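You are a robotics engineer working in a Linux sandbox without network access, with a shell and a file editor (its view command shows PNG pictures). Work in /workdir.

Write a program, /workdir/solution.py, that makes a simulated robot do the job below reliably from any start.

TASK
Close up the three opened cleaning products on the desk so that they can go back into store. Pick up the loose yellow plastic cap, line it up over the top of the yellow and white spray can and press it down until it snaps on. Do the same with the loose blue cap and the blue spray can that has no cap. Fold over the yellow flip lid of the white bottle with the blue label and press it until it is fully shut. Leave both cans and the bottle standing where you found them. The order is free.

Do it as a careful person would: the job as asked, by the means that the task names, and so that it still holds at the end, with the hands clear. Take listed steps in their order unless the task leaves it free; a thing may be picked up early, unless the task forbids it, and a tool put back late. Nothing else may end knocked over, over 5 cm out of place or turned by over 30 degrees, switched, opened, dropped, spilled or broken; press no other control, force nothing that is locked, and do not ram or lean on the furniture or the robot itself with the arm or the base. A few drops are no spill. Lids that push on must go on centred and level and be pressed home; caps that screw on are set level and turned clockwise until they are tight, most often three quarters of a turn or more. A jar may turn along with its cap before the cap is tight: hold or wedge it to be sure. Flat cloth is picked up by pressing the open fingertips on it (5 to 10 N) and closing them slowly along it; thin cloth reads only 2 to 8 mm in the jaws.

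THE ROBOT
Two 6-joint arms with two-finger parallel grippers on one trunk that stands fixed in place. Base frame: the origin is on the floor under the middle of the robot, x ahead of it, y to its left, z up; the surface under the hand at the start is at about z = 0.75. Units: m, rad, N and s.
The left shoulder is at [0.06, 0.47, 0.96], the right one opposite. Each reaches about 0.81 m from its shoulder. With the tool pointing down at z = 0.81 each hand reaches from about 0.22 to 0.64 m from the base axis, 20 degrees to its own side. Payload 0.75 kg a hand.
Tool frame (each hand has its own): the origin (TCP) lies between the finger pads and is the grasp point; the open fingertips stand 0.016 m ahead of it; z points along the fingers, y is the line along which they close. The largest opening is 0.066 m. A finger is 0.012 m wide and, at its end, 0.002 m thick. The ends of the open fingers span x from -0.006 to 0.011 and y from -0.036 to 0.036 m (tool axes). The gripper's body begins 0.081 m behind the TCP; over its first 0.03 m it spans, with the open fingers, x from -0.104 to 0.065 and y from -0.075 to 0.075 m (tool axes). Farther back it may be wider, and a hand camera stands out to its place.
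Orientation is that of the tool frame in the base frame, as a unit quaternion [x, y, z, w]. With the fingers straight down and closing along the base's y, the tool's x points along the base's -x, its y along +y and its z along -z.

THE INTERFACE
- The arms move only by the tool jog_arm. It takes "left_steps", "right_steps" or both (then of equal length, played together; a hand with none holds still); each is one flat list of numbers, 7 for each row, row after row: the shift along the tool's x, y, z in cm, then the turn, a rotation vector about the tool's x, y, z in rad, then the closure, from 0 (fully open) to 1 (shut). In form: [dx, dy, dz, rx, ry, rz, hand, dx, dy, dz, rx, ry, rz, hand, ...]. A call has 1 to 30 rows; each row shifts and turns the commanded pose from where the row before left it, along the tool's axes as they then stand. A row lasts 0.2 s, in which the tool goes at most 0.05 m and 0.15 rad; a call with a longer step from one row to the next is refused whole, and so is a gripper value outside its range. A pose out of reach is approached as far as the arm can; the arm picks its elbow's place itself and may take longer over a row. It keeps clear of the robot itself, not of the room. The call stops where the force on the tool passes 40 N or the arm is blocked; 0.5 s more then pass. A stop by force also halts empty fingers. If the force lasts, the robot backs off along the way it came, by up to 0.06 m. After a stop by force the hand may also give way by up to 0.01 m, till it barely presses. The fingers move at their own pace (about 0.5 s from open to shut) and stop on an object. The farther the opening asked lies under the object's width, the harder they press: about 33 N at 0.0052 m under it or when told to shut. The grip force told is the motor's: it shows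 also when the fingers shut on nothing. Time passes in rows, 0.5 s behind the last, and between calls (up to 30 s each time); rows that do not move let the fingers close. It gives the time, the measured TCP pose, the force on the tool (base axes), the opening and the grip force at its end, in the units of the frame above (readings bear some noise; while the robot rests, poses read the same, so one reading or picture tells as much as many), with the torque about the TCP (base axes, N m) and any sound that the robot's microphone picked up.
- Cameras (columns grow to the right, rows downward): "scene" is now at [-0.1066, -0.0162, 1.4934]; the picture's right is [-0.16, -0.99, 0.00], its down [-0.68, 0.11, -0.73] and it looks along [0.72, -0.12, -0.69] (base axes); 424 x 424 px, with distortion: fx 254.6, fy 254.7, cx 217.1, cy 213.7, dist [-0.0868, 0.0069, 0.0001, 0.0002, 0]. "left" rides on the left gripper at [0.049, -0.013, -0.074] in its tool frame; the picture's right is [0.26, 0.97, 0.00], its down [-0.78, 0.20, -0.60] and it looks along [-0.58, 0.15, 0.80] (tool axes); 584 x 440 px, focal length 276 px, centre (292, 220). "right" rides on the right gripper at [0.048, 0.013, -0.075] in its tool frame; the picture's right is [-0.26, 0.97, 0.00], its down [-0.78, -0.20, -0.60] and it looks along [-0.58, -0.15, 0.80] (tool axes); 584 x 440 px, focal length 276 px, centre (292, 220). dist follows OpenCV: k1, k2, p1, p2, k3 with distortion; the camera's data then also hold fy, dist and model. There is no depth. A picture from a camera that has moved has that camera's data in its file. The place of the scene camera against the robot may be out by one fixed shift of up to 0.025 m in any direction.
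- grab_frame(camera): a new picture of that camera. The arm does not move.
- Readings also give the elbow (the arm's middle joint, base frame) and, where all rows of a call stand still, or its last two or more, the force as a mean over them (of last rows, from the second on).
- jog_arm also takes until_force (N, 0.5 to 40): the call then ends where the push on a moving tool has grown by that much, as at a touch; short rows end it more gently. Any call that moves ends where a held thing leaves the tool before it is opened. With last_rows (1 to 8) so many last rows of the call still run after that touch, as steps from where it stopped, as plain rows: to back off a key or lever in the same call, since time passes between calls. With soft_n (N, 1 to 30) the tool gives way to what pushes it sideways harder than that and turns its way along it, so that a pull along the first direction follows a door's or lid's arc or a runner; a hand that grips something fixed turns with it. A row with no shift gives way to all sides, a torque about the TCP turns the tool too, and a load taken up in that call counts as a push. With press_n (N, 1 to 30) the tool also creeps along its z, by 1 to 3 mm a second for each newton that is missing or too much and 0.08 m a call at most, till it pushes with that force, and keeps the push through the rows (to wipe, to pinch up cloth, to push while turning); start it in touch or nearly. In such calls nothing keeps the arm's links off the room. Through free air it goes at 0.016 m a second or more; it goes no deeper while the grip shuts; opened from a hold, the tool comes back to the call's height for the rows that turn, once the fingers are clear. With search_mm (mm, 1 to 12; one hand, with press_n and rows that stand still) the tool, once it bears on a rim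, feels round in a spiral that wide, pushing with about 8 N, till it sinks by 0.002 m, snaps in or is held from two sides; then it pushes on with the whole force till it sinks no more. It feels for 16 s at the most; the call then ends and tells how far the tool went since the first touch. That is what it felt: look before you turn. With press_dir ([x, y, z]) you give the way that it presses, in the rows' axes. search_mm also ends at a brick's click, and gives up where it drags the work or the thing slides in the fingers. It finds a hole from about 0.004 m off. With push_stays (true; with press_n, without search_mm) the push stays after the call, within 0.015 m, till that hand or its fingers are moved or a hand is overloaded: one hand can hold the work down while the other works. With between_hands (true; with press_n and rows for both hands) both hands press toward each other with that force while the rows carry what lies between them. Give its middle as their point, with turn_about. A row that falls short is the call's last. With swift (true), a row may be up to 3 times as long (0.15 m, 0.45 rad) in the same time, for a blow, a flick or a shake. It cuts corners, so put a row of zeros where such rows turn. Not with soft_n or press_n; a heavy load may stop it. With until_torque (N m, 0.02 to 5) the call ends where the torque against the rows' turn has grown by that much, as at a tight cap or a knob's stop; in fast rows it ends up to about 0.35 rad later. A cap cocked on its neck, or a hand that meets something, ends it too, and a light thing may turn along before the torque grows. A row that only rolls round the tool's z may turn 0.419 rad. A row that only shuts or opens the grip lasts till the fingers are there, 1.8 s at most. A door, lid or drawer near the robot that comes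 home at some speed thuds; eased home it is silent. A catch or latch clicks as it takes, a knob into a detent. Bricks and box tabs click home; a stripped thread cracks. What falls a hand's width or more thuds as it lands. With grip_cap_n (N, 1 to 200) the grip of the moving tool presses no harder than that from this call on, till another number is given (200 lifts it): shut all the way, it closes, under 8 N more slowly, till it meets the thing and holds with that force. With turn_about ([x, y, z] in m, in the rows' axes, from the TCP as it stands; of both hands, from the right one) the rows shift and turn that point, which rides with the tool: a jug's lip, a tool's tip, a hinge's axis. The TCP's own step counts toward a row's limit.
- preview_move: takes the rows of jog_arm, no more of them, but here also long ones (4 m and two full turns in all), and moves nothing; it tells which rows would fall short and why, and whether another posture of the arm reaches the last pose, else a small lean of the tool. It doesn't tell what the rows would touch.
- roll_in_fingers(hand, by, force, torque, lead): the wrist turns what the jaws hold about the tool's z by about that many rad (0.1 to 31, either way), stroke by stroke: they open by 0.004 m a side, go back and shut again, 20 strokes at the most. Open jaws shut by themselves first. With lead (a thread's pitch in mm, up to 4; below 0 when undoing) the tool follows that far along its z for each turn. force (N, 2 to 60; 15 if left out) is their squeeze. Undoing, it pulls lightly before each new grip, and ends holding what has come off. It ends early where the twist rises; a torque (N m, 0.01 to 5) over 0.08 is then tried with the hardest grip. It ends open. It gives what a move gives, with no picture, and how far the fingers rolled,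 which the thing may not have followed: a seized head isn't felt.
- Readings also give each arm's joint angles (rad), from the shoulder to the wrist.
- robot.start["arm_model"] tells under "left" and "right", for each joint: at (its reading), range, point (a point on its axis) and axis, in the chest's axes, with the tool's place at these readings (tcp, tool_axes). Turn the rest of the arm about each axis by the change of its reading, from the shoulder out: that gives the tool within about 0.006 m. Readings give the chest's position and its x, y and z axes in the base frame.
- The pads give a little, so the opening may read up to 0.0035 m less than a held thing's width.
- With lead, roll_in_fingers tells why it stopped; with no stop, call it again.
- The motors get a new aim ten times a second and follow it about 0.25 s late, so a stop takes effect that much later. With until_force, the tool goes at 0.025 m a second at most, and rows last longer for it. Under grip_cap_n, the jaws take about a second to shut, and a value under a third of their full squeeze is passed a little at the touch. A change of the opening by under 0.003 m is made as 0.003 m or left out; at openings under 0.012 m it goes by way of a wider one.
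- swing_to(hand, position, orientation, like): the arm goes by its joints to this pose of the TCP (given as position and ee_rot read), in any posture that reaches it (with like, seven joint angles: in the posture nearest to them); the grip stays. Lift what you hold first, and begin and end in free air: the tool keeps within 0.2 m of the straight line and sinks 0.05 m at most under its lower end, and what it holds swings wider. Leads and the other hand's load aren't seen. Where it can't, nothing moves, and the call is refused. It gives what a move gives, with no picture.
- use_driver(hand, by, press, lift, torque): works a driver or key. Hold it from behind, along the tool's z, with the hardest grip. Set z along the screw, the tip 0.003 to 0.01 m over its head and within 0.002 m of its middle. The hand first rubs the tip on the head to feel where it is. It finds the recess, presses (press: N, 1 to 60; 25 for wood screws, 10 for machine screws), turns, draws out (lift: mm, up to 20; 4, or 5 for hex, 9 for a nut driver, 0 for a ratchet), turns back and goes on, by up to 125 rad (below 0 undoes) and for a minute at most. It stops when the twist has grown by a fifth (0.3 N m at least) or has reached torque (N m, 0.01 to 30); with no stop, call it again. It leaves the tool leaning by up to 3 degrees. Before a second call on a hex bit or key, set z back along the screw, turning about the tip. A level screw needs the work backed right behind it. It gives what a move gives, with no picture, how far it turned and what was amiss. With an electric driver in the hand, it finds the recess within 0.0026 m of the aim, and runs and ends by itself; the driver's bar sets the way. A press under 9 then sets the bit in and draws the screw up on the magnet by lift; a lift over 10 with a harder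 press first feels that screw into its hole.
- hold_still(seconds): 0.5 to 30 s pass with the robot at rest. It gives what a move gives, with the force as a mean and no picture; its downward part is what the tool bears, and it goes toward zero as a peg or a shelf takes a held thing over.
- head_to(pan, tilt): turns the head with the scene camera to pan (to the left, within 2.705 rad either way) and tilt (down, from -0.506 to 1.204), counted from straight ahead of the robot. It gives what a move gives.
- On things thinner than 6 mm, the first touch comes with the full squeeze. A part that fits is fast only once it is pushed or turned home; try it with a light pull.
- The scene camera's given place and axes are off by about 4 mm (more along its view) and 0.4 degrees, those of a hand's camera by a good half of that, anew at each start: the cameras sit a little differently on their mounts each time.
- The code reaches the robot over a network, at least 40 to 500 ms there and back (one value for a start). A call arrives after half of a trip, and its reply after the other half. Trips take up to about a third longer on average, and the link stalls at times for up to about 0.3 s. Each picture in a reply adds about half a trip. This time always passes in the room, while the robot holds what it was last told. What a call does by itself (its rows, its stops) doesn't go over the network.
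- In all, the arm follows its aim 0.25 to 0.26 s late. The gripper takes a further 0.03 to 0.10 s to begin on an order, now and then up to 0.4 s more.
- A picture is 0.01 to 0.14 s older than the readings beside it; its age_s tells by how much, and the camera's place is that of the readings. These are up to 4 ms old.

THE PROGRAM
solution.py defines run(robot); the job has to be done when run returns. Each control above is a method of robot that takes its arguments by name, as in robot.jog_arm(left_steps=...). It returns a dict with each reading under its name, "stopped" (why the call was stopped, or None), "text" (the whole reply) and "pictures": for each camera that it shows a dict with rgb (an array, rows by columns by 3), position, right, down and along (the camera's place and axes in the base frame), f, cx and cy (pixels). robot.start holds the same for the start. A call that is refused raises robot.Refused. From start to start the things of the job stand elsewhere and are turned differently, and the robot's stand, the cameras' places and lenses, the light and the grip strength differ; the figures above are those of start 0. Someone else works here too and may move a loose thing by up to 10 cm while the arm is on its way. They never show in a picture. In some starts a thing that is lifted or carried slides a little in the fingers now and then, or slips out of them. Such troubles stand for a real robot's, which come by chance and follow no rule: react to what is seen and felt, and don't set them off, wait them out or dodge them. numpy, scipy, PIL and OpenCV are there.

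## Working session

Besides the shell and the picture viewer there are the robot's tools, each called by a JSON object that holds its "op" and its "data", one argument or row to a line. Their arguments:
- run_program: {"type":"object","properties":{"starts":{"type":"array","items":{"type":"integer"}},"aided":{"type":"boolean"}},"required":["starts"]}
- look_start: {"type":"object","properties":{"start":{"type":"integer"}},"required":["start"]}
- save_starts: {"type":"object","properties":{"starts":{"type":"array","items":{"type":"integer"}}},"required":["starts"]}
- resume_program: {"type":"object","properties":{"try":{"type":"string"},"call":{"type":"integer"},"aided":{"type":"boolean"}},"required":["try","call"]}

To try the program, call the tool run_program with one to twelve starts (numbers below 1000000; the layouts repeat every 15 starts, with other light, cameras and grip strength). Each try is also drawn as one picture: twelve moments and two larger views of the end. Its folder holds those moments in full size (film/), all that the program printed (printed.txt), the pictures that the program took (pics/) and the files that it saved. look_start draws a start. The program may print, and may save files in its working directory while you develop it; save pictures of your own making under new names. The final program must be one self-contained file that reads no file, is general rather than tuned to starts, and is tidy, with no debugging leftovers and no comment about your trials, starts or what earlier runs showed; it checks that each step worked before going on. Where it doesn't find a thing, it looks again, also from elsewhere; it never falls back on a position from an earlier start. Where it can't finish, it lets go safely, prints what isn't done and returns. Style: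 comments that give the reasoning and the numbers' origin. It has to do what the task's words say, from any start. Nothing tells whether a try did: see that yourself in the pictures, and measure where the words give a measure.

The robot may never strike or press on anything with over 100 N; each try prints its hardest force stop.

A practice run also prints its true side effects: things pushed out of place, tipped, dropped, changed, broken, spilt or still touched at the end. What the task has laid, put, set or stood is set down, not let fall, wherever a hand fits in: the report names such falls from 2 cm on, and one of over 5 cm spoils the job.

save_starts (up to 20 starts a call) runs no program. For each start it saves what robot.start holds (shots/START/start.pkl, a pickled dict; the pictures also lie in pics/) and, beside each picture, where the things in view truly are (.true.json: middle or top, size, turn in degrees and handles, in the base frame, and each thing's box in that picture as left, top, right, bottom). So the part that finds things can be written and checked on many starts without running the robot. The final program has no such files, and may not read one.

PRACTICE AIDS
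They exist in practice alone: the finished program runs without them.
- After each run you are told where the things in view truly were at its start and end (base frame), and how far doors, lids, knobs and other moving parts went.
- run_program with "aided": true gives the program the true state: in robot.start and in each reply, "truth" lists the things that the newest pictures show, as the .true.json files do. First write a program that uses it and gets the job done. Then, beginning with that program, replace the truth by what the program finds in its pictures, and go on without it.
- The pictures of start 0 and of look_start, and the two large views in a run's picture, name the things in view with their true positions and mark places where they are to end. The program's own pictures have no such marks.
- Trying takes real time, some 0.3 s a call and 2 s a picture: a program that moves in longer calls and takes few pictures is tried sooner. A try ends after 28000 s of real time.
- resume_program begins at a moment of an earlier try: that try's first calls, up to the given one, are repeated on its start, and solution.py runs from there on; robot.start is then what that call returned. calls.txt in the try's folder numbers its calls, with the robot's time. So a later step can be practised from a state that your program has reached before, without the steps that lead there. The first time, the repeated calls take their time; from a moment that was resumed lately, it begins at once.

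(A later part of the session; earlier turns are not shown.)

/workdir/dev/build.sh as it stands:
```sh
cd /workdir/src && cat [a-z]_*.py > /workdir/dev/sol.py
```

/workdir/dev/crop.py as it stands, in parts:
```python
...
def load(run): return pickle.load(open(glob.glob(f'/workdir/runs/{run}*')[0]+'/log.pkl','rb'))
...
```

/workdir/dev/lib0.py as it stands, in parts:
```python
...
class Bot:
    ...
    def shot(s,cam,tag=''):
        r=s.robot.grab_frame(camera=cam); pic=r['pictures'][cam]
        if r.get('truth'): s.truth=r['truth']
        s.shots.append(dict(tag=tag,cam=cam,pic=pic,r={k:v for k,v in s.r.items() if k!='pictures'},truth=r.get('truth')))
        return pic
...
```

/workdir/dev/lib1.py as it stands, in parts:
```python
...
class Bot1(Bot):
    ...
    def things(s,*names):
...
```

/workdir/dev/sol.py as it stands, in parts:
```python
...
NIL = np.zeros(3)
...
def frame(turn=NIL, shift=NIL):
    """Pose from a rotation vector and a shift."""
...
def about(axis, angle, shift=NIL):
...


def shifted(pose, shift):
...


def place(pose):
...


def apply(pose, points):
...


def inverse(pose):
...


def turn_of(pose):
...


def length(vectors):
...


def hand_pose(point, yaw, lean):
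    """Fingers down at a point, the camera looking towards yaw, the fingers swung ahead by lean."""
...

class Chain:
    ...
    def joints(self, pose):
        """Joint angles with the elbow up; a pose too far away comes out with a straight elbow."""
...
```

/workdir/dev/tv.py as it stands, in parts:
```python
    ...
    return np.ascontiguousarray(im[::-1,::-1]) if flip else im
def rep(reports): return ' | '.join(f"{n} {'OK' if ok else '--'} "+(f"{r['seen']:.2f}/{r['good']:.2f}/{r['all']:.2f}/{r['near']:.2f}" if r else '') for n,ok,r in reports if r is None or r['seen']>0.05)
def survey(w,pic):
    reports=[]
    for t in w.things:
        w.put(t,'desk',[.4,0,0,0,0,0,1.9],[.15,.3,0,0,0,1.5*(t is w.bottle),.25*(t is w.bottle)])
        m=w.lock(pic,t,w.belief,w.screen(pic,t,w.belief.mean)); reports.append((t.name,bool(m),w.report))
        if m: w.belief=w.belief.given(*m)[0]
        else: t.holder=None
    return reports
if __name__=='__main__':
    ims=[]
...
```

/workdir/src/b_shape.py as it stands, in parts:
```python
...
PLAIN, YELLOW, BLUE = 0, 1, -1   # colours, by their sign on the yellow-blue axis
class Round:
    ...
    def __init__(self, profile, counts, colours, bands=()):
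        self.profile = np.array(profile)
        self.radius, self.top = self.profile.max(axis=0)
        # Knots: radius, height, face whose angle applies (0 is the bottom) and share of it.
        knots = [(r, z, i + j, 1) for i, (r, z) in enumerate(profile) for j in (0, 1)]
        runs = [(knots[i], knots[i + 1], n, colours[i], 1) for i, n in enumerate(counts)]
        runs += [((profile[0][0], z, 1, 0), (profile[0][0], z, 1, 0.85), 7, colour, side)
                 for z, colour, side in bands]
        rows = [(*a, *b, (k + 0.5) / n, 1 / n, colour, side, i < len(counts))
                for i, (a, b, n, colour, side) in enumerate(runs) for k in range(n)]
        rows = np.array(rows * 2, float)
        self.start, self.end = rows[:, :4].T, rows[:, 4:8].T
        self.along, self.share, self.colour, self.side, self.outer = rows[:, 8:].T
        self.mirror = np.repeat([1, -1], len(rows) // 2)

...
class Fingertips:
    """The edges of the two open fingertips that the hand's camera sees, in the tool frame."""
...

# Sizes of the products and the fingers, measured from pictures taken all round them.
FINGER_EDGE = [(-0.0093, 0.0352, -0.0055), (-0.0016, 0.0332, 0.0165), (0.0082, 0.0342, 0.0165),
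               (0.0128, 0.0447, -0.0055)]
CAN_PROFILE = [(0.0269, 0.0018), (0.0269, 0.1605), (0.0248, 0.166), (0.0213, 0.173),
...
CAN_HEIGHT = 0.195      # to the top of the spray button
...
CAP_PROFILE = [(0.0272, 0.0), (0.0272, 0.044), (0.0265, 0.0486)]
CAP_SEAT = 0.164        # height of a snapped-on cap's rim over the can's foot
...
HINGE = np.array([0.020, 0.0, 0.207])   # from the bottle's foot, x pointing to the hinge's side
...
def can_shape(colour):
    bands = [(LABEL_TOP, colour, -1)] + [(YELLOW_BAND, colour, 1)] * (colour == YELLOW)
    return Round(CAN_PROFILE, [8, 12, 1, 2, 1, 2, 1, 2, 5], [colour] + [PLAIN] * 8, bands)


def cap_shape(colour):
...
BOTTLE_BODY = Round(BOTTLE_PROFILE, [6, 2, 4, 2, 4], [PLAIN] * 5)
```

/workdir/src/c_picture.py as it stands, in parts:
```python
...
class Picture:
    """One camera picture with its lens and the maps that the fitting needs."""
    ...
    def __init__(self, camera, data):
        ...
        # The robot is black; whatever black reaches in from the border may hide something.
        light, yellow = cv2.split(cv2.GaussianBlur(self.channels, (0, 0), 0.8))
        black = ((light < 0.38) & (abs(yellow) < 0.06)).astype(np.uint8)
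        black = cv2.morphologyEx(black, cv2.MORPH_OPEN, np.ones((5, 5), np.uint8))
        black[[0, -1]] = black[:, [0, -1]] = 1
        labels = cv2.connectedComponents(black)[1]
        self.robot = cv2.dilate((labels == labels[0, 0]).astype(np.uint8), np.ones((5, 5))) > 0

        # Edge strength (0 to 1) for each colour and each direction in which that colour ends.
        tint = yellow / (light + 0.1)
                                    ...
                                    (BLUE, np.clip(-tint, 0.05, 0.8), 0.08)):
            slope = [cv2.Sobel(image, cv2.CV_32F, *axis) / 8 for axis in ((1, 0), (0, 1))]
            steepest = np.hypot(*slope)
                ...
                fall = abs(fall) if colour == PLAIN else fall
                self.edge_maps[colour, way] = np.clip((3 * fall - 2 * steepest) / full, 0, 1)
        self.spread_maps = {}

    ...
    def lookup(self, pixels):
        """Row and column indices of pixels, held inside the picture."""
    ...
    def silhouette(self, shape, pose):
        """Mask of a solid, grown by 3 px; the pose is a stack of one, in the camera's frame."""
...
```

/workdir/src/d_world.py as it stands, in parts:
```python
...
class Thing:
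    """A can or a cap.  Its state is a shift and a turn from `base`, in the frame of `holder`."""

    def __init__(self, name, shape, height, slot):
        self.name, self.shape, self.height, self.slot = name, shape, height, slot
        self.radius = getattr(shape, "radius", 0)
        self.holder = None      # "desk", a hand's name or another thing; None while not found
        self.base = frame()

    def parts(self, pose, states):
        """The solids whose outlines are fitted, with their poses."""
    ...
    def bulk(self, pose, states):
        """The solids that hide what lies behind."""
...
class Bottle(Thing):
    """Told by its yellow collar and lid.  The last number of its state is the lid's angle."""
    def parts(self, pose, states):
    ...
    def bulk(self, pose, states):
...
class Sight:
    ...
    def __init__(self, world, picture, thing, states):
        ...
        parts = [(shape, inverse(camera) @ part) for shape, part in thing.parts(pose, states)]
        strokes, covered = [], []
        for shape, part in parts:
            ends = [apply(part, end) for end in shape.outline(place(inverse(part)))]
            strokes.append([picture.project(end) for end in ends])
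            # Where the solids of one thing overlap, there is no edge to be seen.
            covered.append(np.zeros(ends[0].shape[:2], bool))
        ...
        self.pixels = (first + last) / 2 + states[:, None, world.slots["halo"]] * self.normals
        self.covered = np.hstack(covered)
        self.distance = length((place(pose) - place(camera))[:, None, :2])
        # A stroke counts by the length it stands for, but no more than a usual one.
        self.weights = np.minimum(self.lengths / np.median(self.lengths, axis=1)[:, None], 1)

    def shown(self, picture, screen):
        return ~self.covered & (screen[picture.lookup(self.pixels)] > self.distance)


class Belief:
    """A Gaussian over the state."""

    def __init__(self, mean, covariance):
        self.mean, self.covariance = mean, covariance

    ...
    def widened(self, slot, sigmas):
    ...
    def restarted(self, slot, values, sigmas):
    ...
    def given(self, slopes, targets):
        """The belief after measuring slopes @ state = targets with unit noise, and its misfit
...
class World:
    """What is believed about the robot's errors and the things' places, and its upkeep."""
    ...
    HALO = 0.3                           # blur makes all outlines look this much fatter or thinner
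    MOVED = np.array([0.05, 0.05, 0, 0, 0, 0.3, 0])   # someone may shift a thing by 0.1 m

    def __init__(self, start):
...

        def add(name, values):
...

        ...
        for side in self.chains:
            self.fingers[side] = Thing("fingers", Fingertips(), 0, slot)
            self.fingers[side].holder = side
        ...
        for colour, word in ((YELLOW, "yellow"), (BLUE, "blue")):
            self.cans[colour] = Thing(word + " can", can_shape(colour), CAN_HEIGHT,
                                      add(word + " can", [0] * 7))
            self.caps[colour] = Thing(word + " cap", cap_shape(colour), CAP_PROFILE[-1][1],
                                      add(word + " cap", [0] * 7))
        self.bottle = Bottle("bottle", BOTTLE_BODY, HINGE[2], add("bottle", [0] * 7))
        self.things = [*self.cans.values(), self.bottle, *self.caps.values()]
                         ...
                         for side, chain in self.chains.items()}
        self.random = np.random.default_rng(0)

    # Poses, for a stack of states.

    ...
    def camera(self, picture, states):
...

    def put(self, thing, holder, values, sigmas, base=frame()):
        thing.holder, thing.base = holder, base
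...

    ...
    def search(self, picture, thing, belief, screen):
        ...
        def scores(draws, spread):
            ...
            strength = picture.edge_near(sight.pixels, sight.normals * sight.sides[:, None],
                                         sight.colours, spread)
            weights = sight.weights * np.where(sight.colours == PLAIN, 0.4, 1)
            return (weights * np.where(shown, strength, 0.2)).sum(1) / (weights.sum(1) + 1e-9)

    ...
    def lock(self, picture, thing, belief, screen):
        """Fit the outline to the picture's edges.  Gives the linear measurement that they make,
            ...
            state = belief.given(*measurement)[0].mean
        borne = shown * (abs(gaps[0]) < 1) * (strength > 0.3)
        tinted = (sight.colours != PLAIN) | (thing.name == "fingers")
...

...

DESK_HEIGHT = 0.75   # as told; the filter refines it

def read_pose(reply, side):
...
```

View /workdir/v/s.png

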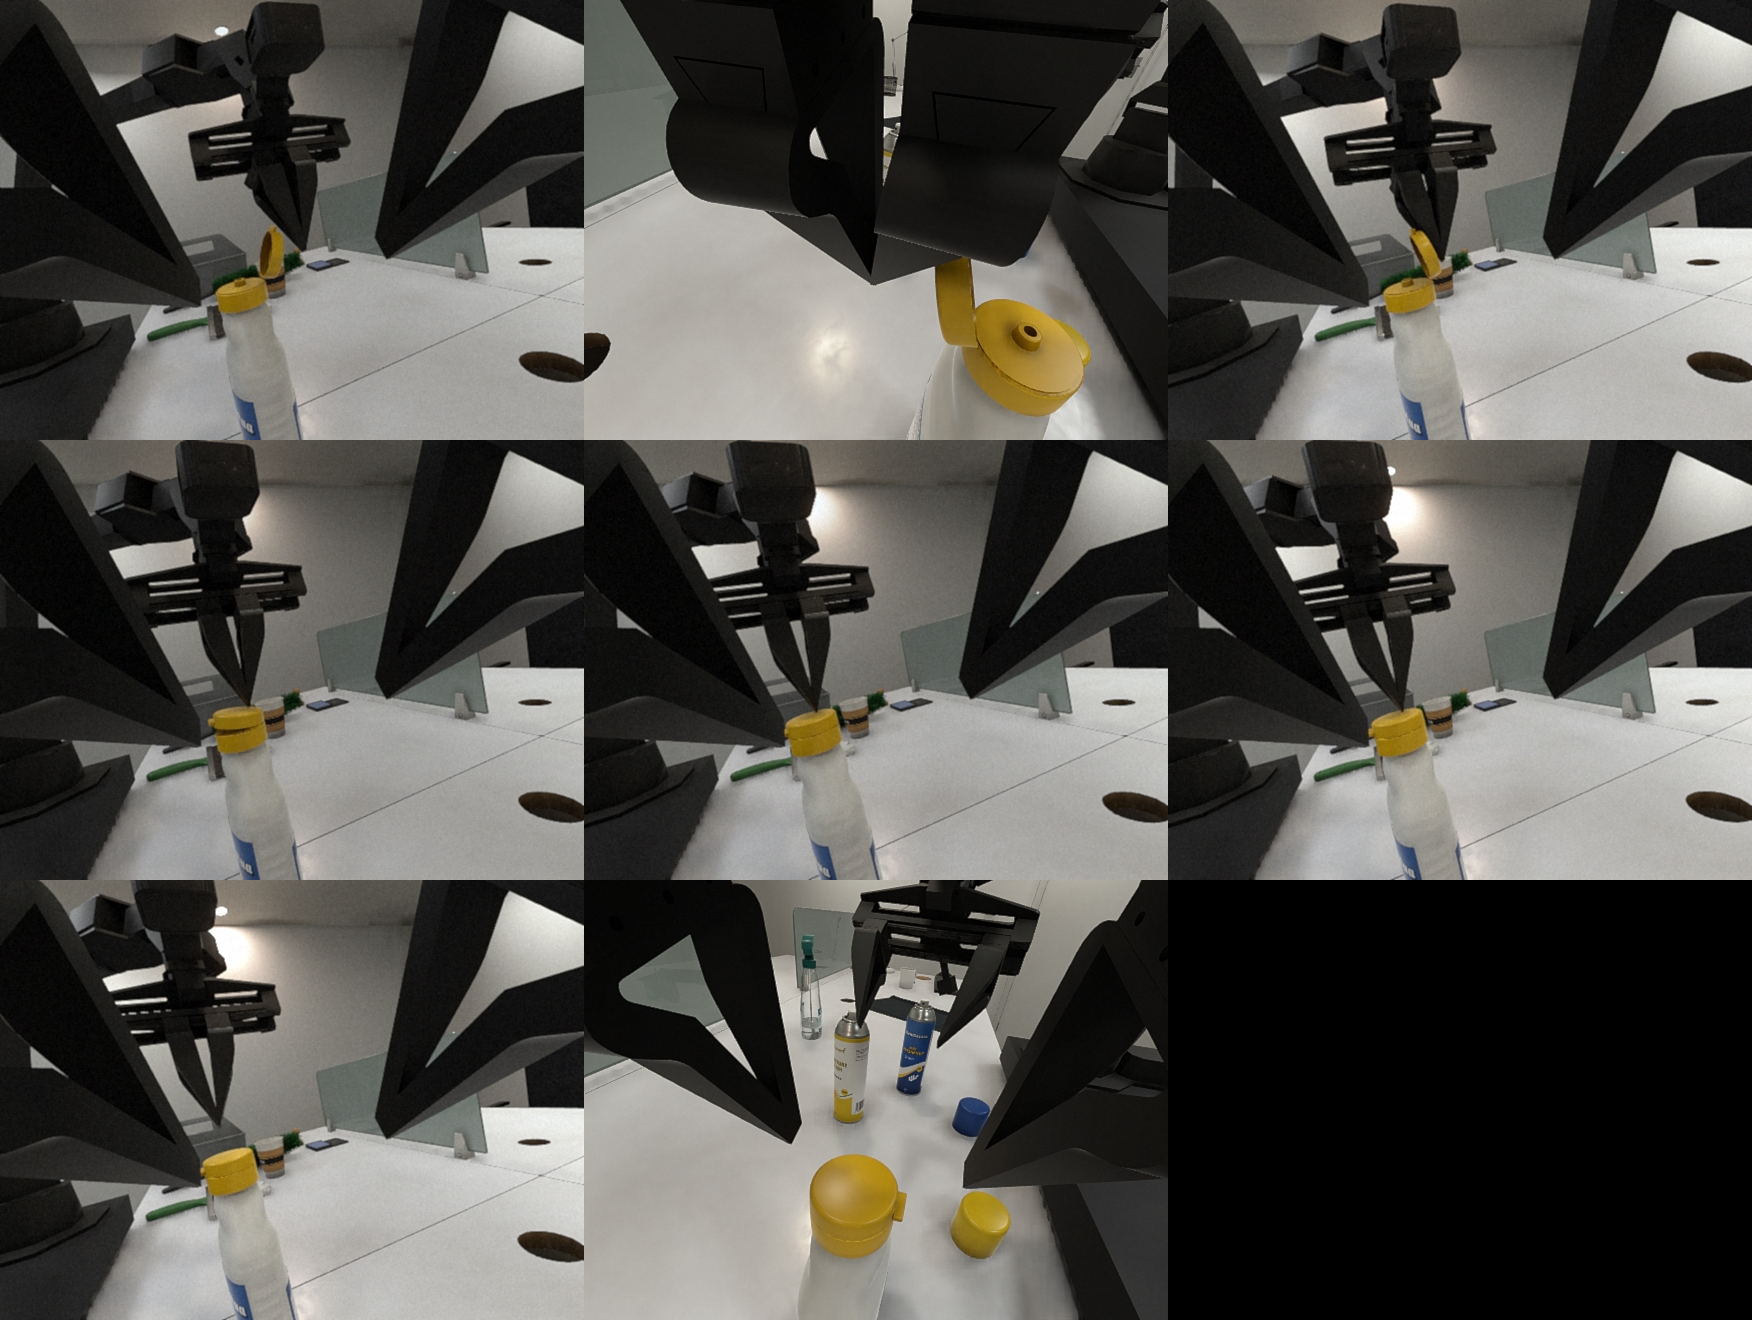

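```bash
cd /workdir/src && python3 - <<'E'
s=open('b_shape.py').read()
s=s.replace('''FINGER_EDGE = [(-0.0093, 0.0352, -0.0055), (-0.0016, 0.0332, 0.0165), (0.0082, 0.0342, 0.0165),
               (0.0128, 0.0447, -0.0055)]''','''FINGER_EDGE = [(-0.0089, 0.0352, -0.0048), (-0.0014, 0.0331, 0.0167), (0.0090, 0.0332, 0.0167),
               (0.0124, 0.0458, -0.0048)]''')
s=s.replace("[8, 12, 1, 2, 1, 2, 1, 2, 5]","[7, 12, 3, 1, 3, 1, 3, 2, 5]")
open('b_shape.py','w').write(s)
s=open('c_picture.py').read()
a=s.index("        # Edge strength (0 to 1)"); b=s.index("            slope = [cv2.Sobel")
s=s[:a]+'''        # How yellow or blue each pixel is: 0.7 and more on the plastic, under 0.3 on wood and card.
        red, green, blue = (cv2.GaussianBlur(plane, (0, 0), 0.8) for plane in (red, green, blue))
        self.tints = {YELLOW: (np.minimum(red, green) - blue) / (light + 0.1),
                      BLUE: (blue - np.maximum(red, green)) / (light + 0.1)}

        # Edge strength (0 to 1) for each colour and each direction in which that colour ends.
        angles = np.arange(self.WAYS) * 2 * np.pi / self.WAYS
        self.edge_maps = np.zeros((3, self.WAYS) + light.shape, np.float32)
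        for colour in (PLAIN, YELLOW, BLUE):
            image = light if colour == PLAIN else np.clip(self.tints[colour], 0.03, 0.7)
'''+s[b:]
s=s.replace("(3 * fall - 2 * steepest) / full","(3 * fall - 2 * steepest) / 0.06")
open('c_picture.py','w').write(s)

s=open('d_world.py').read()
s=s.replace('''    def __init__(self, name, shape, height, slot):
        self.name, self.shape, self.height, self.slot = name, shape, height, slot
        self.radius = getattr(shape, "radius", 0)
''','''    def __init__(self, name, shape, slot, paint=None):
        self.name, self.shape, self.slot = name, shape, slot
        self.paint = paint      # the colour that fills the whole outline, if one does
''')
s=s.replace('''        strokes, covered = [], []
''','''        strokes, covered, inner = [], [], []
''').replace('''            # Where the solids of one''','''            inner.append(0.7 * strokes[-1][0] + 0.3 * strokes[-1][0].mean(axis=1, keepdims=True))
            # Where the solids of one''').replace('''        self.covered = np.hstack(covered)
''','''        self.covered, self.inner, self.paint = np.hstack(covered), np.hstack(inner), thing.paint
''').replace('''        self.weights = np.minimum(self.lengths / np.median(self.lengths, axis=1)[:, None], 1)
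''','''        self.weights = np.minimum(self.lengths / self.lengths.mean(axis=1, keepdims=True), 1)
''').replace('''        return ~self.covered & (screen[picture.lookup(self.pixels)] > self.distance)
''','''        return ~self.covered & (screen[picture.lookup(self.pixels)] > self.distance)

    def filled(self, picture):
        """For each stroke, how far (0 to 1) the thing's paint shows just inside it."""
        if self.paint is None:
            return np.ones(self.weights.shape)
        return np.clip(picture.tints[self.paint][picture.lookup(self.inner)] / 0.25 - 0.8, 0, 1)
''')
s=s.replace('Thing("fingers", Fingertips(), 0, slot)','Thing("fingers", Fingertips(), slot)')
s=s.replace('''Thing(word + " can", can_shape(colour), CAN_HEIGHT,
                                      add(word + " can", [0] * 7))''','''Thing(word + " can", can_shape(colour), add(word + " can", [0] * 7))''')
s=s.replace('''Thing(word + " cap", cap_shape(colour), CAP_PROFILE[-1][1],
                                      add(word + " cap", [0] * 7))''','''Thing(word + " cap", cap_shape(colour), add(word + " cap", [0] * 7),
                                      colour)''')
s=s.replace('Bottle("bottle", BOTTLE_BODY, HINGE[2], add("bottle", [0] * 7))','Bottle("bottle", BOTTLE_BODY, add("bottle", [0] * 7), YELLOW)')
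s=s.replace('''                                         sight.colours, spread)
''','''                                         sight.colours, spread) * sight.filled(picture)
''').replace("np.where(shown, strength, 0.2)","np.where(shown, strength, 0.3)")
a=s.index("        borne = shown *"); b=s.index("DESK_HEIGHT = 0.75")
s=s[:a]+'''        borne = shown * (abs(gaps[0]) < 1.2) * (strength > 0.3) * sight.filled(picture)[0]
        tinted = sight.colours != PLAIN
        self.report = dict(sight=sight, borne=borne, shown=shown, edges=edges, gaps=gaps[0], state=state, #DEV
                           seen=shown.sum() / sight.weights[0].sum(), #DEV
                           good=borne[tinted].sum() / (shown[tinted].sum() + 1e-9), #DEV
                           all=borne.sum() / (shown.sum() + 1e-9)) #DEV
        self.reports.append([thing.name, False, self.report]) #DEV
        if (shown.sum() > 0.3 * sight.weights[0].sum() and borne.sum() > 0.62 * shown.sum()
                and borne[tinted].sum() >= 0.35 * shown[tinted].sum()):
            self.reports[-1][1] = True #DEV
            return measurement
        # A further search should not end on this spot again.
        for shape, part in thing.parts(self.pose(thing, state[None]), state[None]):
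            screen[picture.silhouette(shape, inverse(self.camera(picture, state[None])) @ part)] = -1
        return None

    def loosened(self, belief, thing):
        """The belief if the thing has been shifted on the desk or has slid in the fingers."""
        return belief.widened(thing.slot, self.MOVED if thing.holder == "desk" else self.SLID)

    def observe(self, picture, wanted=()):
        """Learn from a picture; gives the things that it shows.  The wanted ones are also looked
        for where they may have got to unnoticed."""
        if picture.camera in self.chains:
            tool = picture.pose @ inverse(self.mounts[picture.camera])
            self.readings[picture.camera] = self.chains[picture.camera].joints(tool)
        prior = self.belief.restarted(self.slots["slack"], 0, self.SLACK)
        prior = prior.restarted(self.slots["halo"], 0, self.HALO)
        belief, seen = prior, {}
        self.reports = [] #DEV
        for thing in [*wanted, *(t for t in self.things if t.holder and t not in wanted)]:
            screen = self.screen(picture, thing, belief.mean)
            guesses = [(belief, screen.copy())]
            guesses += [(self.loosened(belief, thing), screen)] * 2 * (thing in wanted)
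            for guess, screen in guesses:
                measurement = self.lock(picture, thing, guess, screen)
                if measurement:
                    seen[thing], belief = measurement, guess.given(*measurement)[0]
                    break
        if seen:
            # A thing counts as moved if that explains the picture far (e to the 5) better.
            measurement = [np.concatenate(column) for column in zip(*seen.values())]
            while True:
                self.belief, misfit = prior.given(*measurement)
                others = {thing: self.loosened(prior, thing).given(*measurement)[1] for thing in seen}
                moved = min(others, key=others.get)
                if others[moved] > misfit - 10:
                    break
                prior = self.loosened(prior, moved)
                self.reports.append((moved.name + " moved", True, None)) #DEV
        return list(seen)

    def discover(self, picture, thing):
        """Look for a thing anywhere in reach of the arms; tells whether the picture shows it."""
        if picture.camera in self.chains:
            self.observe(picture)
        # The lid may be hinged on any side, and it stands a little past upright.
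        turns = [0, 0, 1.5, 0.3] if thing is self.bottle else [0] * 4
        self.put(thing, "desk", [0.4, 0, 0, 0, 0, 0, 1.9], [0.15, 0.3, 0] + turns)
        screen = self.screen(picture, thing, self.belief.mean)
        for _ in range(3):
            measurement = self.lock(picture, thing, self.belief, screen)
            if measurement:
                self.belief = self.belief.given(*measurement)[0]
                return True
        thing.holder = None
        return False

    def gauge(self, picture):
        """Learn the mount of a hand's camera from the open fingertips; tells whether it could."""
        belief = self.belief.restarted(self.slots["slack"], 0, 0)
        fingers = self.fingers[picture.camera]
        measurement = self.lock(picture, fingers, belief, self.screen(picture, fingers, belief.mean))
        if measurement:
            self.belief = belief.given(*measurement)[0]
        return bool(measurement)


'''+s[b:]
s=s.replace('''    MOVED = np.array([0.05, 0.05, 0, 0, 0, 0.3, 0])   # someone may shift a thing by 0.1 m
''','''    MOVED = [0.05, 0.05, 0, 0, 0, 0.3, 0]   # someone may shift a thing by 0.1 m
    SLID = [0.005] * 3 + [0.15] * 3 + [0]
''').replace('''        self.random = np.random.default_rng(0)
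''','''        self.random = np.random.default_rng(0)
        self.reports = [] #DEV
''')
open('d_world.py','w').write(s)
s=open('../dev/tv.py').read()
s=s.replace("/{r['near']:.2f}","")
a=s.index("def survey"); b=s.index("if __name__")
s=s[:a]+'''def survey(w,pic):
    for t in w.things: w.discover(pic,t)
    return w.reports
'''+s[b:]
open('../dev/tv.py','w').write(s)
E
cat > e_arm.py <<'E'

# ------------------------------------------------------------------------------------ motion

class Snag(Exception):
    """A step did not work out; the job looks at how things stand and tries again."""


def box_points(low, high):
    axes = [np.linspace(a, b, int((b - a) / 0.015) + 2) for a, b in zip(low, high)]
    return np.stack(np.meshgrid(*axes), axis=-1).reshape(-1, 3)


def hand_points():
    """Points that fill the open hand, in the tool frame (its data sheet, and pictures of it)."""
    finger = [box_points((x0, 0.033, z), (x1, y1, z))
              for z, x0, x1, y1 in ((0.016, -0.006, 0.011, 0.036), (-0.005, -0.012, 0.014, 0.046),
                                    (-0.028, -0.022, 0.020, 0.054), (-0.05, -0.033, 0.026, 0.06),
                                    (-0.065, -0.03, 0.026, 0.06))]
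    half = np.vstack(finger + [
        box_points((-0.036, 0, -0.102), (0.026, 0.076, -0.078)),    # rail
        box_points((-0.118, 0, -0.142), (-0.036, 0.022, -0.098)),   # block ahead of it
        box_points((0.026, 0, -0.098), (0.065, 0.032, -0.074)),     # camera
        box_points((-0.045, 0.03, -0.24), (0.045, 0.04, -0.11))])   # wrist
    return np.vstack([half, half * [1, -1, 1]])


HAND = hand_points()
DECK_EDGE, DECK_TOP = 0.18, 0.83   # the robot's own deck overhangs the desk up to here
CRUISE = 0.32    # TCP height over the desk at which a held cap clears 0.26 m tall things
OPEN, SHUT = 0.0, 1.0


class Arm:
    """Moves one arm to poses in the corrected frame."""

    # Friction leaves each joint behind its aim by about this angle, whichever way it last went.
    FRICTION = np.array([0.003, 0.014, 0.008, 0.003, 0.003, 0.003])
    # Smaller errors are left alone.  The wrist's joints stick, then jump by some 0.01 rad.
    PLAY = np.array([0.001, 0.001, 0.001, 0.009, 0.009, 0.012])

    def __init__(self, robot, world, side):
        self.robot, self.world, self.side, self.chain = robot, world, side, world.chains[side]
        self.reply = robot.start
        self.aim = read_pose(robot.start, side)   # rows count from the commanded pose
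        self.way = np.zeros(6)
        self.closure = OPEN
        self.heard = ""

    @property
    def pose(self):
        return self.world.tool(self.side, self.world.belief.mean)

    @property
    def offsets(self):
        return self.world.belief.mean[self.world.slots[self.side]]

    @property
    def width(self):
        return self.reply[self.side + "_grip_width"]

    @property
    def lead(self):
        """By how much the joints' aim lies off them beyond friction: the effect of the load."""
        return (self.chain.joints(self.aim) - self.world.readings[self.side]
                - self.way * self.FRICTION)

    def joints_for(self, pose):
        return self.chain.joints(pose) - self.offsets

    def leeway(self, pose):
        return self.chain.leeway(self.joints_for(pose))

    def drawn_in(self, pose):
        """The pose, shifted level towards the shoulder if it lies out of reach."""
        upper, fore, hand = self.chain.links
        wrist = place(pose) - hand * pose[..., :3, 2] - self.chain.shoulder
        limit = np.sqrt(np.maximum((0.98 * (upper + fore)) ** 2 - wrist[..., 2:] ** 2, 0.01))
        return shifted(pose, wrist * (X + Y) * np.minimum(limit / length(wrist[..., None, :2]) - 1, 0))

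    def send(self, aims, **options):
        """Command these poses, a row each (more where the robot's limit of a row asks for it)."""
        rows = []
        for aim in aims:
            step = inverse(self.aim) @ aim
            count = int(max(length(place(step)) / 0.048, length(turn_of(step)) / 0.145)) + 1
            turn = turn_of(step) / count
            for k in range(count):
                rows.append([*100 * place(step) / count @ frame(k * turn)[:3, :3], *turn, self.closure])
            self.aim = aim
        for first in range(0, len(rows), 30):
            steps = np.ravel(rows[first:first + 30]).tolist()
            self.reply = reply = self.robot.jog_arm(**{self.side + "_steps": steps}, **options)
            self.heard += str(reply.get("heard", ""))
            self.world.readings[self.side] = self.chain.joints(read_pose(reply, self.side))
            trouble = reply["stopped"] or next((key for key in reply if "out of reach" in key), None)
            if trouble:
                self.aim, self.way = read_pose(reply, self.side), np.zeros(6)
                raise Snag(f"the {self.side} arm stopped: {trouble}")

    def follow(self, path, lead=None):
        """Go through these joint angles, each joint aimed ahead by its friction."""
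        lead = self.lead if lead is None else lead
        at, aims = self.world.readings[self.side].copy(), []
        for k, q in enumerate(path):
            moves = (abs(q - at) > self.PLAY) | (np.sign(q - at) == self.way)
            self.way[moves], at[moves] = np.sign(q - at)[moves], q[moves]
            aims.append(self.chain.tool(at + lead + self.way * self.FRICTION))
        self.send(aims)

    def slide(self, *poses, step=0.03):
        """Go along straight lines through the poses."""
        path, start = [], self.pose
        for pose in poses:
            turn, shift = turn_of(pose @ inverse(start)), place(pose) - place(start)
            count = int(max(length(shift) / step, length(turn) / 0.1)) + 1
            for share in np.arange(1, count + 1) / count:
                between = frame(share * turn) @ start
                between[:3, 3] = place(start) + share * shift
                path.append(self.joints_for(self.drawn_in(between)))
            start = pose
        if self.chain.leeway(np.array(path)).min() < -0.1:
            raise Snag(f"the {self.side} arm cannot go that way")
        self.follow(path)

    def overhead(self, pose):
        return shifted(pose, max(self.world.desk + CRUISE - place(pose)[2], 0) * Z)

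    def travel(self, pose):
        """Up to cruising height, across by the joints and straight down to the pose."""
        if place(self.pose)[2] < self.world.desk + CRUISE - 0.02:
            self.slide(self.overhead(self.pose))
        start, end = self.world.readings[self.side], self.joints_for(self.drawn_in(self.overhead(pose)))
        count = int(abs(end - start).max() / 0.08) + 1
        # Eased at both ends, so that a held cap is not shaken.
        shares = 0.5 - 0.5 * np.cos(np.pi * np.arange(1, count + 1) / count)
        self.follow(start + shares[:, None] * (end - start))
        if place(pose)[2] < self.world.desk + CRUISE - 0.005:
            self.slide(pose)

    def nudge(self, pose):
        """One small correction.  The first three joints make up for a wrist that is left alone."""
        now = self.world.readings[self.side]
        change = self.joints_for(pose) - now
        change[3:] *= abs(change[3:]) > self.PLAY[3:]
        spots = place(self.chain.tool(now + self.offsets + change + 1e-4 * np.eye(4, 6, -1)))
        change[:3] += np.linalg.solve((spots[1:] - spots[0]).T / 1e-4, place(pose) - spots[0])
        self.follow([now + change])

    def settle(self, pose, tolerance=0.001):
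        """Correct until the TCP is within the tolerance across, twice that in height."""
        for _ in range(6):
            error = place(pose) - place(self.pose)
            if (length(error * [1, 1, 0.5]) < tolerance
                    and length(turn_of(pose @ inverse(self.pose))) < 20 * tolerance):
                return
            self.nudge(pose)

    def grip(self, closure):
        self.closure = closure
        self.send([self.aim] * 3)

    def press(self, target, sound, depth):
        """Push straight down in small steps until the sound is heard, then ease off.  The soft
        joints make 1 to 3 N of each millimetre that the aim lies beyond the hand; the hand would
        drift sideways under that load, so each step also steers back over the target."""
        lead, self.heard = self.lead, ""
        try:
            for _ in range(25):
                self.nudge(shifted(target, (place(self.pose)[2] - 0.003 - place(target)[2]) * Z))
                now = self.world.readings[self.side]
                beyond = place(self.chain.tool(now) - self.chain.tool(now + self.lead - lead))[2]
                debug("press", self, target, beyond) #DEV
                if sound in self.heard or beyond > depth or place(self.pose)[2] < place(target)[2] - 0.012:
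                    break
            self.follow([self.world.readings[self.side]], lead)
        except Snag as snag:
            print(snag)
        return sound in self.heard

E
cat > f_job.py <<'E'

# ----------------------------------------------------------------------------------- the job

GRIP_HEIGHT = 0.034   # of the TCP over a cap's rim: the pads hold its upper half
FINGERTIP = np.array([0.003, 0.0, 0.016])   # the end of the shut fingers, in the tool frame
YAWS = np.radians(np.arange(-180, 180, 15))
LEANS = np.radians(np.arange(10, 55, 5))


def debug(*args): #DEV
    pass #DEV


def yaw_of(pose):
    return np.arctan2(-pose[0, 1], pose[1, 1])


class Job:
    def __init__(self, robot):
        self.robot = robot
        self.world = World(robot.start)
        self.arms = {side: Arm(robot, self.world, side) for side in ("left", "right")}
        self.gauged = set()

    def spot(self, thing):
        return place(self.world.pose(thing))

    # Looking.

    def picture(self, camera):
        return Picture(camera, self.robot.grab_frame(camera=camera)["pictures"][camera])

    def look(self, arm, *wanted):
        """Take a picture with the hand's camera; tells whether it shows all the wanted things."""
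        picture = self.picture(arm.side)
        if arm.side not in self.gauged and arm.width > 0.065 and self.world.gauge(picture):
            self.gauged.add(arm.side)
        seen = self.world.observe(picture, wanted)
        debug("look", self, arm, wanted) #DEV
        return all(thing in seen for thing in wanted)

    def park(self, arm):
        """High up beside its own shoulder: clear of the desk, the other arm and the head's view."""
        outward = np.sign(arm.chain.shoulder[1])
        point = arm.chain.shoulder + [0.22, 0.05 * outward, 0.17]
        if length(place(arm.pose) - point) > 0.05:
            lean = np.arccos(-arm.pose[2, 2]) if arm.closure == SHUT else 0.2
            arm.travel(hand_pose(point, 0.2 * outward, lean))

    def take(self, arm):
        """Have the other arm make room."""
        for other in self.arms.values():
            if other is not arm:
                self.park(other)

    def survey(self, *needed):
        """Find the things whose place is not known: with the head first, then with the hands."""
        def missing(things):
            return [thing for thing in things if not thing.holder]

        def search(camera):
            picture = self.picture(camera)
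            self.world.observe(picture)
            for thing in missing(self.world.things):
                self.world.discover(picture, thing)
            debug("survey", self, camera) #DEV

        if not missing(needed):
            return
        for arm in self.arms.values():
            self.park(arm)
        for pan, tilt in ((0, 0.85), (0.4, 1.0), (-0.4, 1.0)):
            self.robot.head_to(pan=pan, tilt=tilt)
            search("scene")
            if not missing(needed):
                return
        raise Snag("cannot find the " + missing(needed)[0].name)

    def approach(self, arm, thing, yaw, lean, asides=(0, 0.08, -0.08)):
        """Look at a thing from cruising height, from further places if need be."""
        for back, extra in ((0.09, 0), (0.17, 0.2)):
            for aside in asides:
                offset = about(Z, yaw)[:3, :3] @ [-back, aside, CRUISE]
                pose = arm.drawn_in(hand_pose(self.spot(thing) + offset, yaw, lean + extra))
                if arm.leeway(pose) > 0:
                    arm.travel(pose)
                    if self.look(arm, *self.held(arm), thing):
                        return
                    self.check_hold(arm)
        thing.holder = None
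        raise Snag(f"the {thing.name} is not where it was")

    def held(self, arm):
        return [thing for thing in self.world.things if thing.holder == arm.side]

    def check_hold(self, arm):
        for cap in self.held(arm):
            if arm.width < 0.045:
                cap.holder = None
                arm.grip(OPEN)
                raise Snag(f"the {cap.name} slipped from the fingers")

    # Planning.

    def room(self, arm, poses, spared):
        """Distance from the hand in each pose to the desk, the deck and the things not spared."""
        points = apply(poses, HAND)
        x, z = points[..., 0], points[..., 2]
        gaps = [z - self.world.desk + 0.02, np.maximum(x - DECK_EDGE, z - DECK_TOP)]
        for thing in self.world.things:
            if thing.holder and thing not in spared and thing.holder not in self.arms:
                for centre, radius, top in self.world.columns(thing):
                    gaps.append(np.maximum(length(points[..., :2] - centre) - radius, z - top))
        return np.min(gaps, axis=0).min(axis=-1)

    def cost(self, arm, poses, spared):
        """How awkward each pose is for working in; infinite if it cannot be had from above."""
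        rises = (0, 0.06, 0.13, 0.2, 0.28)
        column = np.array([shifted(poses, np.minimum(rise, self.world.desk + CRUISE
                                                     - place(poses)[:, 2:]) * Z) for rise in rises])
        # The lowest 0.06 m are for lining up, so there the way has to be dead straight.
        leeway = np.minimum(arm.leeway(column[:2]).min(axis=0),
                            arm.leeway(arm.drawn_in(column)).min(axis=0) + 0.2)
        room = self.room(arm, arm.drawn_in(column), spared).min(axis=0)
        roll = abs(arm.joints_for(poses)[:, 5])
        cost = (np.maximum(0.035 - room, 0) / 0.008) ** 2 + (np.maximum(0.5 - leeway, 0) / 0.2) ** 2
        return np.where((room > 0.003) & (leeway > 0.05), cost + 0.1 * roll, np.inf)

    def best_yaw(self, arm, point, lean, spared):
        costs = self.cost(arm, hand_pose(point, YAWS, lean), spared)
        return costs.min(), YAWS[np.argmin(costs)]

    def plan_carry(self, cap, goal, spared):
        """The arm, the hand's lean and its yaws for taking the cap and setting it on the goal."""
        plans = []
        for arm in self.arms.values():
            for lean in LEANS:
                first, take = self.best_yaw(arm, self.spot(cap) + GRIP_HEIGHT * Z, lean, [cap])
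                second, give = self.best_yaw(arm, goal + GRIP_HEIGHT * Z, lean, [cap, *spared])
                plans.append((first + second + 3 * abs(lean - 0.26), arm, lean, take, give))
        plan = min(plans, key=lambda plan: plan[0])
        debug("plan", plan) #DEV
        if np.isinf(plan[0]):
            raise Snag(f"no arm can carry the {cap.name} there")
        return plan[1:]

    # The caps.

    def pick(self, arm, cap, yaw, lean):
        def grasp(rise):
            return hand_pose(self.spot(cap) + (GRIP_HEIGHT + rise) * Z, yaw, lean)

        planned = self.spot(cap)
        self.approach(arm, cap, yaw, lean)
        for rise in (0.14, 0.06, 0):
            if length(self.spot(cap) - planned) > 0.03 or np.isinf(self.cost(arm, grasp(0)[None], [cap])):
                raise Snag(f"the {cap.name} is not where the plan had it")
            if rise == 0.14:
                arm.travel(grasp(rise))
            else:
                arm.settle(shifted(grasp(0), (place(arm.pose) - place(grasp(0))) * Z), 0.002)
                arm.slide(grasp(rise), step=0.015)
            if not self.look(arm, cap):
                cap.holder = None
                raise Snag(f"the {cap.name} is out of sight")
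        if length(place(grasp(0)) - place(arm.pose)) > 0.012:
            raise Snag(f"the {cap.name} is not between the fingers")
        arm.settle(grasp(0))
        debug("grasp", self, arm, grasp(0)) #DEV
        arm.grip(SHUT)
        self.world.put(cap, arm.side, 0, [0.002] * 3 + [0.03] * 3 + [0],
                       inverse(arm.pose) @ self.world.pose(cap))
        self.check_hold(arm)
        arm.slide(shifted(arm.pose, 0.04 * Z), step=0.01)

    def carrying(self, arm, cap, point, yaw):
        """The hand's pose that holds the cap level with the middle of its rim at the point."""
        in_hand = inverse(arm.pose) @ self.world.pose(cap)
        # The cap's axis in the tool frame tells by how much to lean and to roll.
        axis = in_hand[:3, 2]
        pose = hand_pose(NIL, yaw, np.arctan2(-axis[0], -axis[2]))
        axis = pose[:3, :3] @ axis
        pose = frame(np.cross(axis, Z)) @ pose
        return shifted(pose, point - place(pose @ in_hand))

    def snap_on(self, arm, cap, can):
        def over(height):
            return self.carrying(arm, cap, self.spot(can) + height * Z, yaw)

        def choose():
            poses = np.array([self.carrying(arm, cap, self.spot(can) + CAP_SEAT * Z, yaw) for yaw in YAWS])
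            costs = self.cost(arm, poses, [cap, can])
            if np.isinf(costs.min()):
                raise Snag(f"the {can.name} is out of reach with this grip")
            return YAWS[np.argmin(costs)]

        self.look(arm, cap)
        yaw = choose()
        # The cap hides what lies straight ahead, so the can is first looked at from the side.
        self.approach(arm, can, yaw, np.arccos(-over(0)[2, 2]), asides=(0.08, -0.08))
        yaw = choose()
        arm.travel(over(CAN_HEIGHT + 0.025))
        for height in (CAN_HEIGHT + 0.025, CAN_HEIGHT - 0.005, CAP_SEAT + 0.013):
            arm.slide(over(height), step=0.008)
            for _ in range(3):
                arm.settle(over(height))
                if not self.look(arm, cap, can):
                    raise Snag(f"the {cap.name} or its can is out of sight")
                miss = length((self.spot(cap) - self.spot(can))[:2])
                if miss > 0.02:
                    raise Snag(f"the {can.name} is no longer under its cap")
                if miss < 0.002:
                    break
        arm.settle(over(CAP_SEAT + 0.013))
        snapped = arm.press(over(CAP_SEAT), "snap", 0.02)
        arm.grip(OPEN)
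        self.world.put(cap, can, 0, [0.002, 0.002, 0.004, 0.04, 0.04, 0, 0], frame(shift=CAP_SEAT * Z))
        arm.slide(shifted(arm.pose, 0.06 * Z), step=0.012)
        return snapped

    def close_can(self, colour):
        cap, can = self.world.caps[colour], self.world.cans[colour]
        self.survey(cap, can)
        if cap.holder == "desk":
            arm, lean, take, give = self.plan_carry(cap, self.spot(can) + CAP_SEAT * Z, [can])
            self.take(arm)
            self.approach(arm, can, give, lean)
            self.pick(arm, cap, take, lean)
        arm = self.arms[cap.holder]
        snapped = self.snap_on(arm, cap, can)
        seen = self.look(arm, cap, can)
        debug("seat", self, snapped, seen, self.world.belief.mean[cap.slot]) #DEV

    # The flip lid.

    def shut_lid(self):
        world, bottle = self.world, self.world.bottle

        def touch(angle, radius, yaw, lean):
            """The hand with its tip at this angle and distance from the hinge, as the lid turns."""
            tip = apply(world.pose(bottle), [HINGE + radius * (np.sin(angle) * Z - np.cos(angle) * X)])
            return hand_pose(tip[0], yaw, lean) @ frame(shift=-FINGERTIP)

        def opening():
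            return world.belief.mean[bottle.slot][6]

        self.survey(bottle)
        plans = []
        for arm in self.arms.values():
            for lean in LEANS:
                poses = touch(opening() + 0.6, 0.052, YAWS, lean)
                costs = (self.cost(arm, poses, [bottle])
                         + self.cost(arm, touch(0.35, 0.028, YAWS, lean), [bottle]))
                # Fingers that slope over the lid would jam on its edge instead of pushing it.
                slope = poses[:, :3, 2] @ world.pose(bottle)[:3, 0]
                costs += (np.maximum(slope, 0) / 0.05) ** 2 + (slope / 0.2) ** 2 + 3 * abs(lean - 0.26)
                plans.append((costs.min(), arm, lean, YAWS[np.argmin(costs)]))
        cost, arm, lean, yaw = min(plans, key=lambda plan: plan[0])
        debug("plan", (cost, arm, lean, yaw)) #DEV
        if np.isinf(cost):
            raise Snag("no arm can get behind the lid")
        self.take(arm)
        planned = self.spot(bottle)
        self.approach(arm, bottle, yaw, lean)
        arm.travel(touch(np.pi / 2, 0.075, yaw, lean))
        if not self.look(arm, bottle) or length(self.spot(bottle) - planned) > 0.04:
            raise Snag("the bottle is not where the plan had it")
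        behind = touch(opening() + 0.6, 0.052, yaw, lean)
        arm.slide(shifted(behind, 0.035 * Z))
        self.look(arm, bottle)
        behind = touch(opening() + 0.6, 0.052, yaw, lean)
        arm.grip(SHUT)
        arm.settle(shifted(behind, 0.035 * Z), 0.002)
        arm.slide(behind, step=0.012)
        arm.settle(behind, 0.002)
        debug("lid", self, arm) #DEV
        arc = [touch(angle, 0.03, yaw, lean) for angle in np.linspace(opening(), 0.7, 8)]
        arm.slide(*arc, step=0.008)
        arm.settle(touch(0.65, 0.03, yaw, lean), 0.002)
        debug("lid", self, arm) #DEV
        clicked = arm.press(touch(0.35, 0.026, yaw, lean), "click", 0.012)
        arm.slide(shifted(arm.pose, 0.05 * Z), step=0.012)
        arm.grip(OPEN)
        world.belief = world.belief.restarted(bottle.slot.stop - 1, 0, 0.1 if clicked else 0.8)
        seen = self.look(arm, bottle)
        debug("seat", self, clicked, seen, self.world.belief.mean[bottle.slot]) #DEV


def run(robot):
    job = Job(robot)
    steps = {"the flip lid is not shut": job.shut_lid,
             "the yellow cap is not on": lambda: job.close_can(YELLOW),
             "the blue cap is not on": lambda: job.close_can(BLUE)}
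    for failure, step in steps.items():
        for _ in range(4):
            try:
                step()
                break
            except Snag as snag:
                print("Trying again:", snag)
        else:
            print("Not done:", failure)
    for arm in job.arms.values():
        job.park(arm)
E
python3 - <<'E'
s=open('/workdir/src/d_world.py').read()
s=s.replace('''    def put(self, thing''','''    @property
    def desk(self):
        return DESK_HEIGHT + self.belief.mean[self.slots["desk"]][0]

    def columns(self, thing):
        """Upright cylinders (middle, radius, top) that together enclose a thing."""
        states = self.belief.mean[None]
        for shape, part in thing.bulk(self.pose(thing, states), states):
            points = apply(part[0], shape.hull)
            middle = points[:, :2].mean(axis=0)
            yield middle, length(points[:, :2] - middle).max(), points[:, 2].max()
        if thing in self.cans.values():
            yield middle, 0.01, self.desk + CAN_HEIGHT

    def put(self, thing''')
open('/workdir/src/d_world.py','w').write(s)
s=open('/workdir/src/b_shape.py').read()
s=s.replace('''        # Knots:''','''        self.hull = np.vstack([place(about(Z, np.arange(12) * np.pi / 6) @ frame(shift=[r, 0, z]))
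                               for r, z in profile])
        # Knots:''')
open('/workdir/src/b_shape.py','w').write(s)
E
cat > /workdir/dev/wrap.py <<'E'
import sys,pickle,time,traceback,importlib
import numpy as np
np.set_printoptions(linewidth=220,suppress=True,precision=1)
import sol
from sol import *
def rep(reports): return ' | '.join(f"{n} {'OK' if ok else '--'} "+(f"{r['seen']:.2f}/{r['good']:.2f}/{r['all']:.2f}" if r else '') for n,ok,r in reports if r is None or r['seen']>0.05)
class Rec:
    def __init__(s,robot):
        s.robot=robot; s.start=robot.start; s.Refused=robot.Refused; s.calls=[]; s.truth={}; s.t=0; s.shots=[]; s.note(robot.start); s.r=robot.start
    def note(s,r):
        s.t=r.get('time',s.t)
        if r.get('truth'): s.now=r['truth']
    def __getattr__(s,name):
        def f(**kw):
            r=getattr(s.robot,name)(**kw); s.calls.append((name,kw,r)); s.note(r)
            if 'time' in r: s.r=r
            if name=='grab_frame': s.shots.append(dict(cam=kw['camera'],pic=r['pictures'][kw['camera']],truth=r.get('truth'),tag=str(len(s.calls)),r=s.r))
            if r.get('heard') or r.get('stopped'): print('   !!',len(s.calls),r.get('heard'),r.get('stopped'))
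            return r
        return f
def tru(rec):
    return ' '.join(f"{t['name'].split()[-2] if ' ' in t['name'] else 'cap'}{np.array(t['centre'])*1000}"+(f"t{t['tilt']}" if t.get('tilt') else '')+(f"a{t['now']}" if 'now' in t else '') for t in getattr(rec,'now',[]) if 'can' in t['name'] or 'lid' in t['name'] or 'cream' in t['name'])
def hook(rec):
    def keep(w):
        rec.shots[-1]['reports']=[(n,ok,None if r is None else dict(px=r['sight'].pixels[0],borne=r['borne'],shown=r['shown'],gaps=r['gaps'],seen=r['seen'],good=r['good'],all=r['all'])) for n,ok,r in w.reports]
        rec.shots[-1]['belief']=w.belief; rec.shots[-1]['holders']=[(getattr(t.holder,'name',t.holder),t.base) for t in w.things]
    def debug(kind,*a):
        head=f'[{len(rec.calls)} p{len(rec.shots)-1} t{rec.t:.0f}] {kind}'
        if kind=='look':
            job,arm,wanted=a; w=job.world; keep(w); rec.shots[-1]['wanted']=[t.name for t in wanted]
            print(head,arm.side,rep(w.reports)); print('        tcp',place(arm.pose)*1000,'dq',np.degrees(arm.offsets),*[f'{t.name}{job.spot(t)*1000} tilt {np.degrees(np.arccos(w.pose(t)[2,2])):.1f}' for t in wanted if t.holder])
        elif kind=='survey':
            job=a[0]; w=job.world; keep(w); print(head,rep(w.reports)); print('       ',*[f'{t.name}{job.spot(t)*1000}' for t in w.things if t.holder],w.belief.mean[w.bottle.slot][5:]); print('        true',tru(rec))
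        elif kind=='plan': print(head,round(a[0][0],2),a[0][1].side,np.degrees(a[0][2:]))
        elif kind=='press':
            arm,target,beyond=a; print(head,(place(arm.pose)-place(target))*1000,f'beyond {beyond*1000:.1f}',arm.reply[arm.side+'_force'],[x for x in tru(rec).split(']') if 0] or '',[t['now'] for t in getattr(rec,'now',[]) if 'now' in t],[t['tilt'] for t in getattr(rec,'now',[]) if 'tilt' in t])
        elif kind=='grasp': print(head,(place(a[1].pose)-place(a[2]))*1000,np.degrees(turn_of(a[1].pose@inverse(a[2]))),tru(rec))
        elif kind=='lid': print(head,(place(a[1].pose@frame(shift=FINGERTIP))-apply(a[0].world.pose(a[0].world.bottle),[HINGE])[0])*1000,tru(rec))
        elif kind=='seat': print(head,a[1],a[2],a[3][:3]*1000,np.degrees(a[3][3:]),tru(rec))
        else: print(head,*a)
    sol.debug=debug
def run(robot):
    rec=Rec(robot); hook(rec); t0=time.process_time()
    try: sol.run(rec)
    except Exception: traceback.print_exc(file=sys.stdout)
    finally:
        print('END t',rec.t,'calls',len(rec.calls),'pics',len(rec.shots),'cpu',round(time.process_time()-t0))
        pickle.dump(dict(start=rec.start,calls=rec.calls,shots=rec.shots),open('log.pkl','wb'))
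E
cat > /workdir/solution.py <<'E'
import sys; sys.path.insert(0,'/workdir/dev')
from wrap import run
E
sh /workdir/dev/build.sh; cd /workdir/dev && OMP_NUM_THREADS=1 python3 tv.py "[9,16,10,7,12]" | cut -c1-300
```

```text
9 3.7s yellow can OK 0.95/0.89/0.88 | blue can OK 1.00/0.83/0.88 | bottle OK 1.00/0.99/0.99 | yellow cap OK 0.58/1.00/1.00 | blue cap OK 0.61/0.86/0.86
      [array([11.24,  1.41]), array([11.77,  0.22]), array([12.44,  2.36]), array([10.78,  1.93]), array([10.67, -0.75])] [-0.01  1.97]
16 2.8s yellow can OK 1.00/0.94/0.95 | blue can OK 1.00/0.97/0.97 | bottle OK 1.00/0.99/0.99 | yellow cap OK 0.58/1.00/1.00 | blue cap OK 0.59/0.79/0.79
      [array([17.32, -6.15]), array([ 16.44, -10.74]), array([16.88, -2.73]), array([12.77, -5.26]), array([13.32, -9.79])] [0.01 2.06]
10 4.9s yellow can OK 1.00/0.83/0.89 | blue can OK 1.00/0.50/0.73 | bottle -- 0.97/0.61/0.61 | bottle OK 0.81/0.68/0.68 | yellow cap OK 1.00/1.00/1.00 | blue cap OK 1.00/0.95/0.95
      [array([ 5.11, -3.23]), array([ 7.15, -7.49]), array([ 4.79, -1.54]), array([ 3.3 , -3.41]), array([ 5.36, -7.29])] [-0.    1.94]
7 3.5s yellow can OK 1.00/0.82/0.86 | blue can OK 1.00/0.90/0.95 | bottle OK 1.00/1.00/1.00 | yellow cap OK 0.70/1.00/1.00 | blue cap OK 1.00/0.97/0.97
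      [array([ 3.42, -6.71]), array([ 6.77, -4.99]), array([ 5.86, -5.82]), array([ 6.29, -5.74]), array([ 162.76, -161.34])] [0.79 2.  ]
12 3.7s yellow can OK 0.93/0.89/0.95 | blue can OK 1.00/0.73/0.84 | bottle OK 1.00/1.00/1.00 | yellow cap OK 0.58/1.00/1.00 | blue cap OK 0.58/0.78/0.78
      [array([8.78, 0.67]), array([11.3 , -2.95]), array([10.5 ,  4.07]), array([8.08, 2.74]), array([ 7.2 , -1.17])] [0.01 1.99]
```

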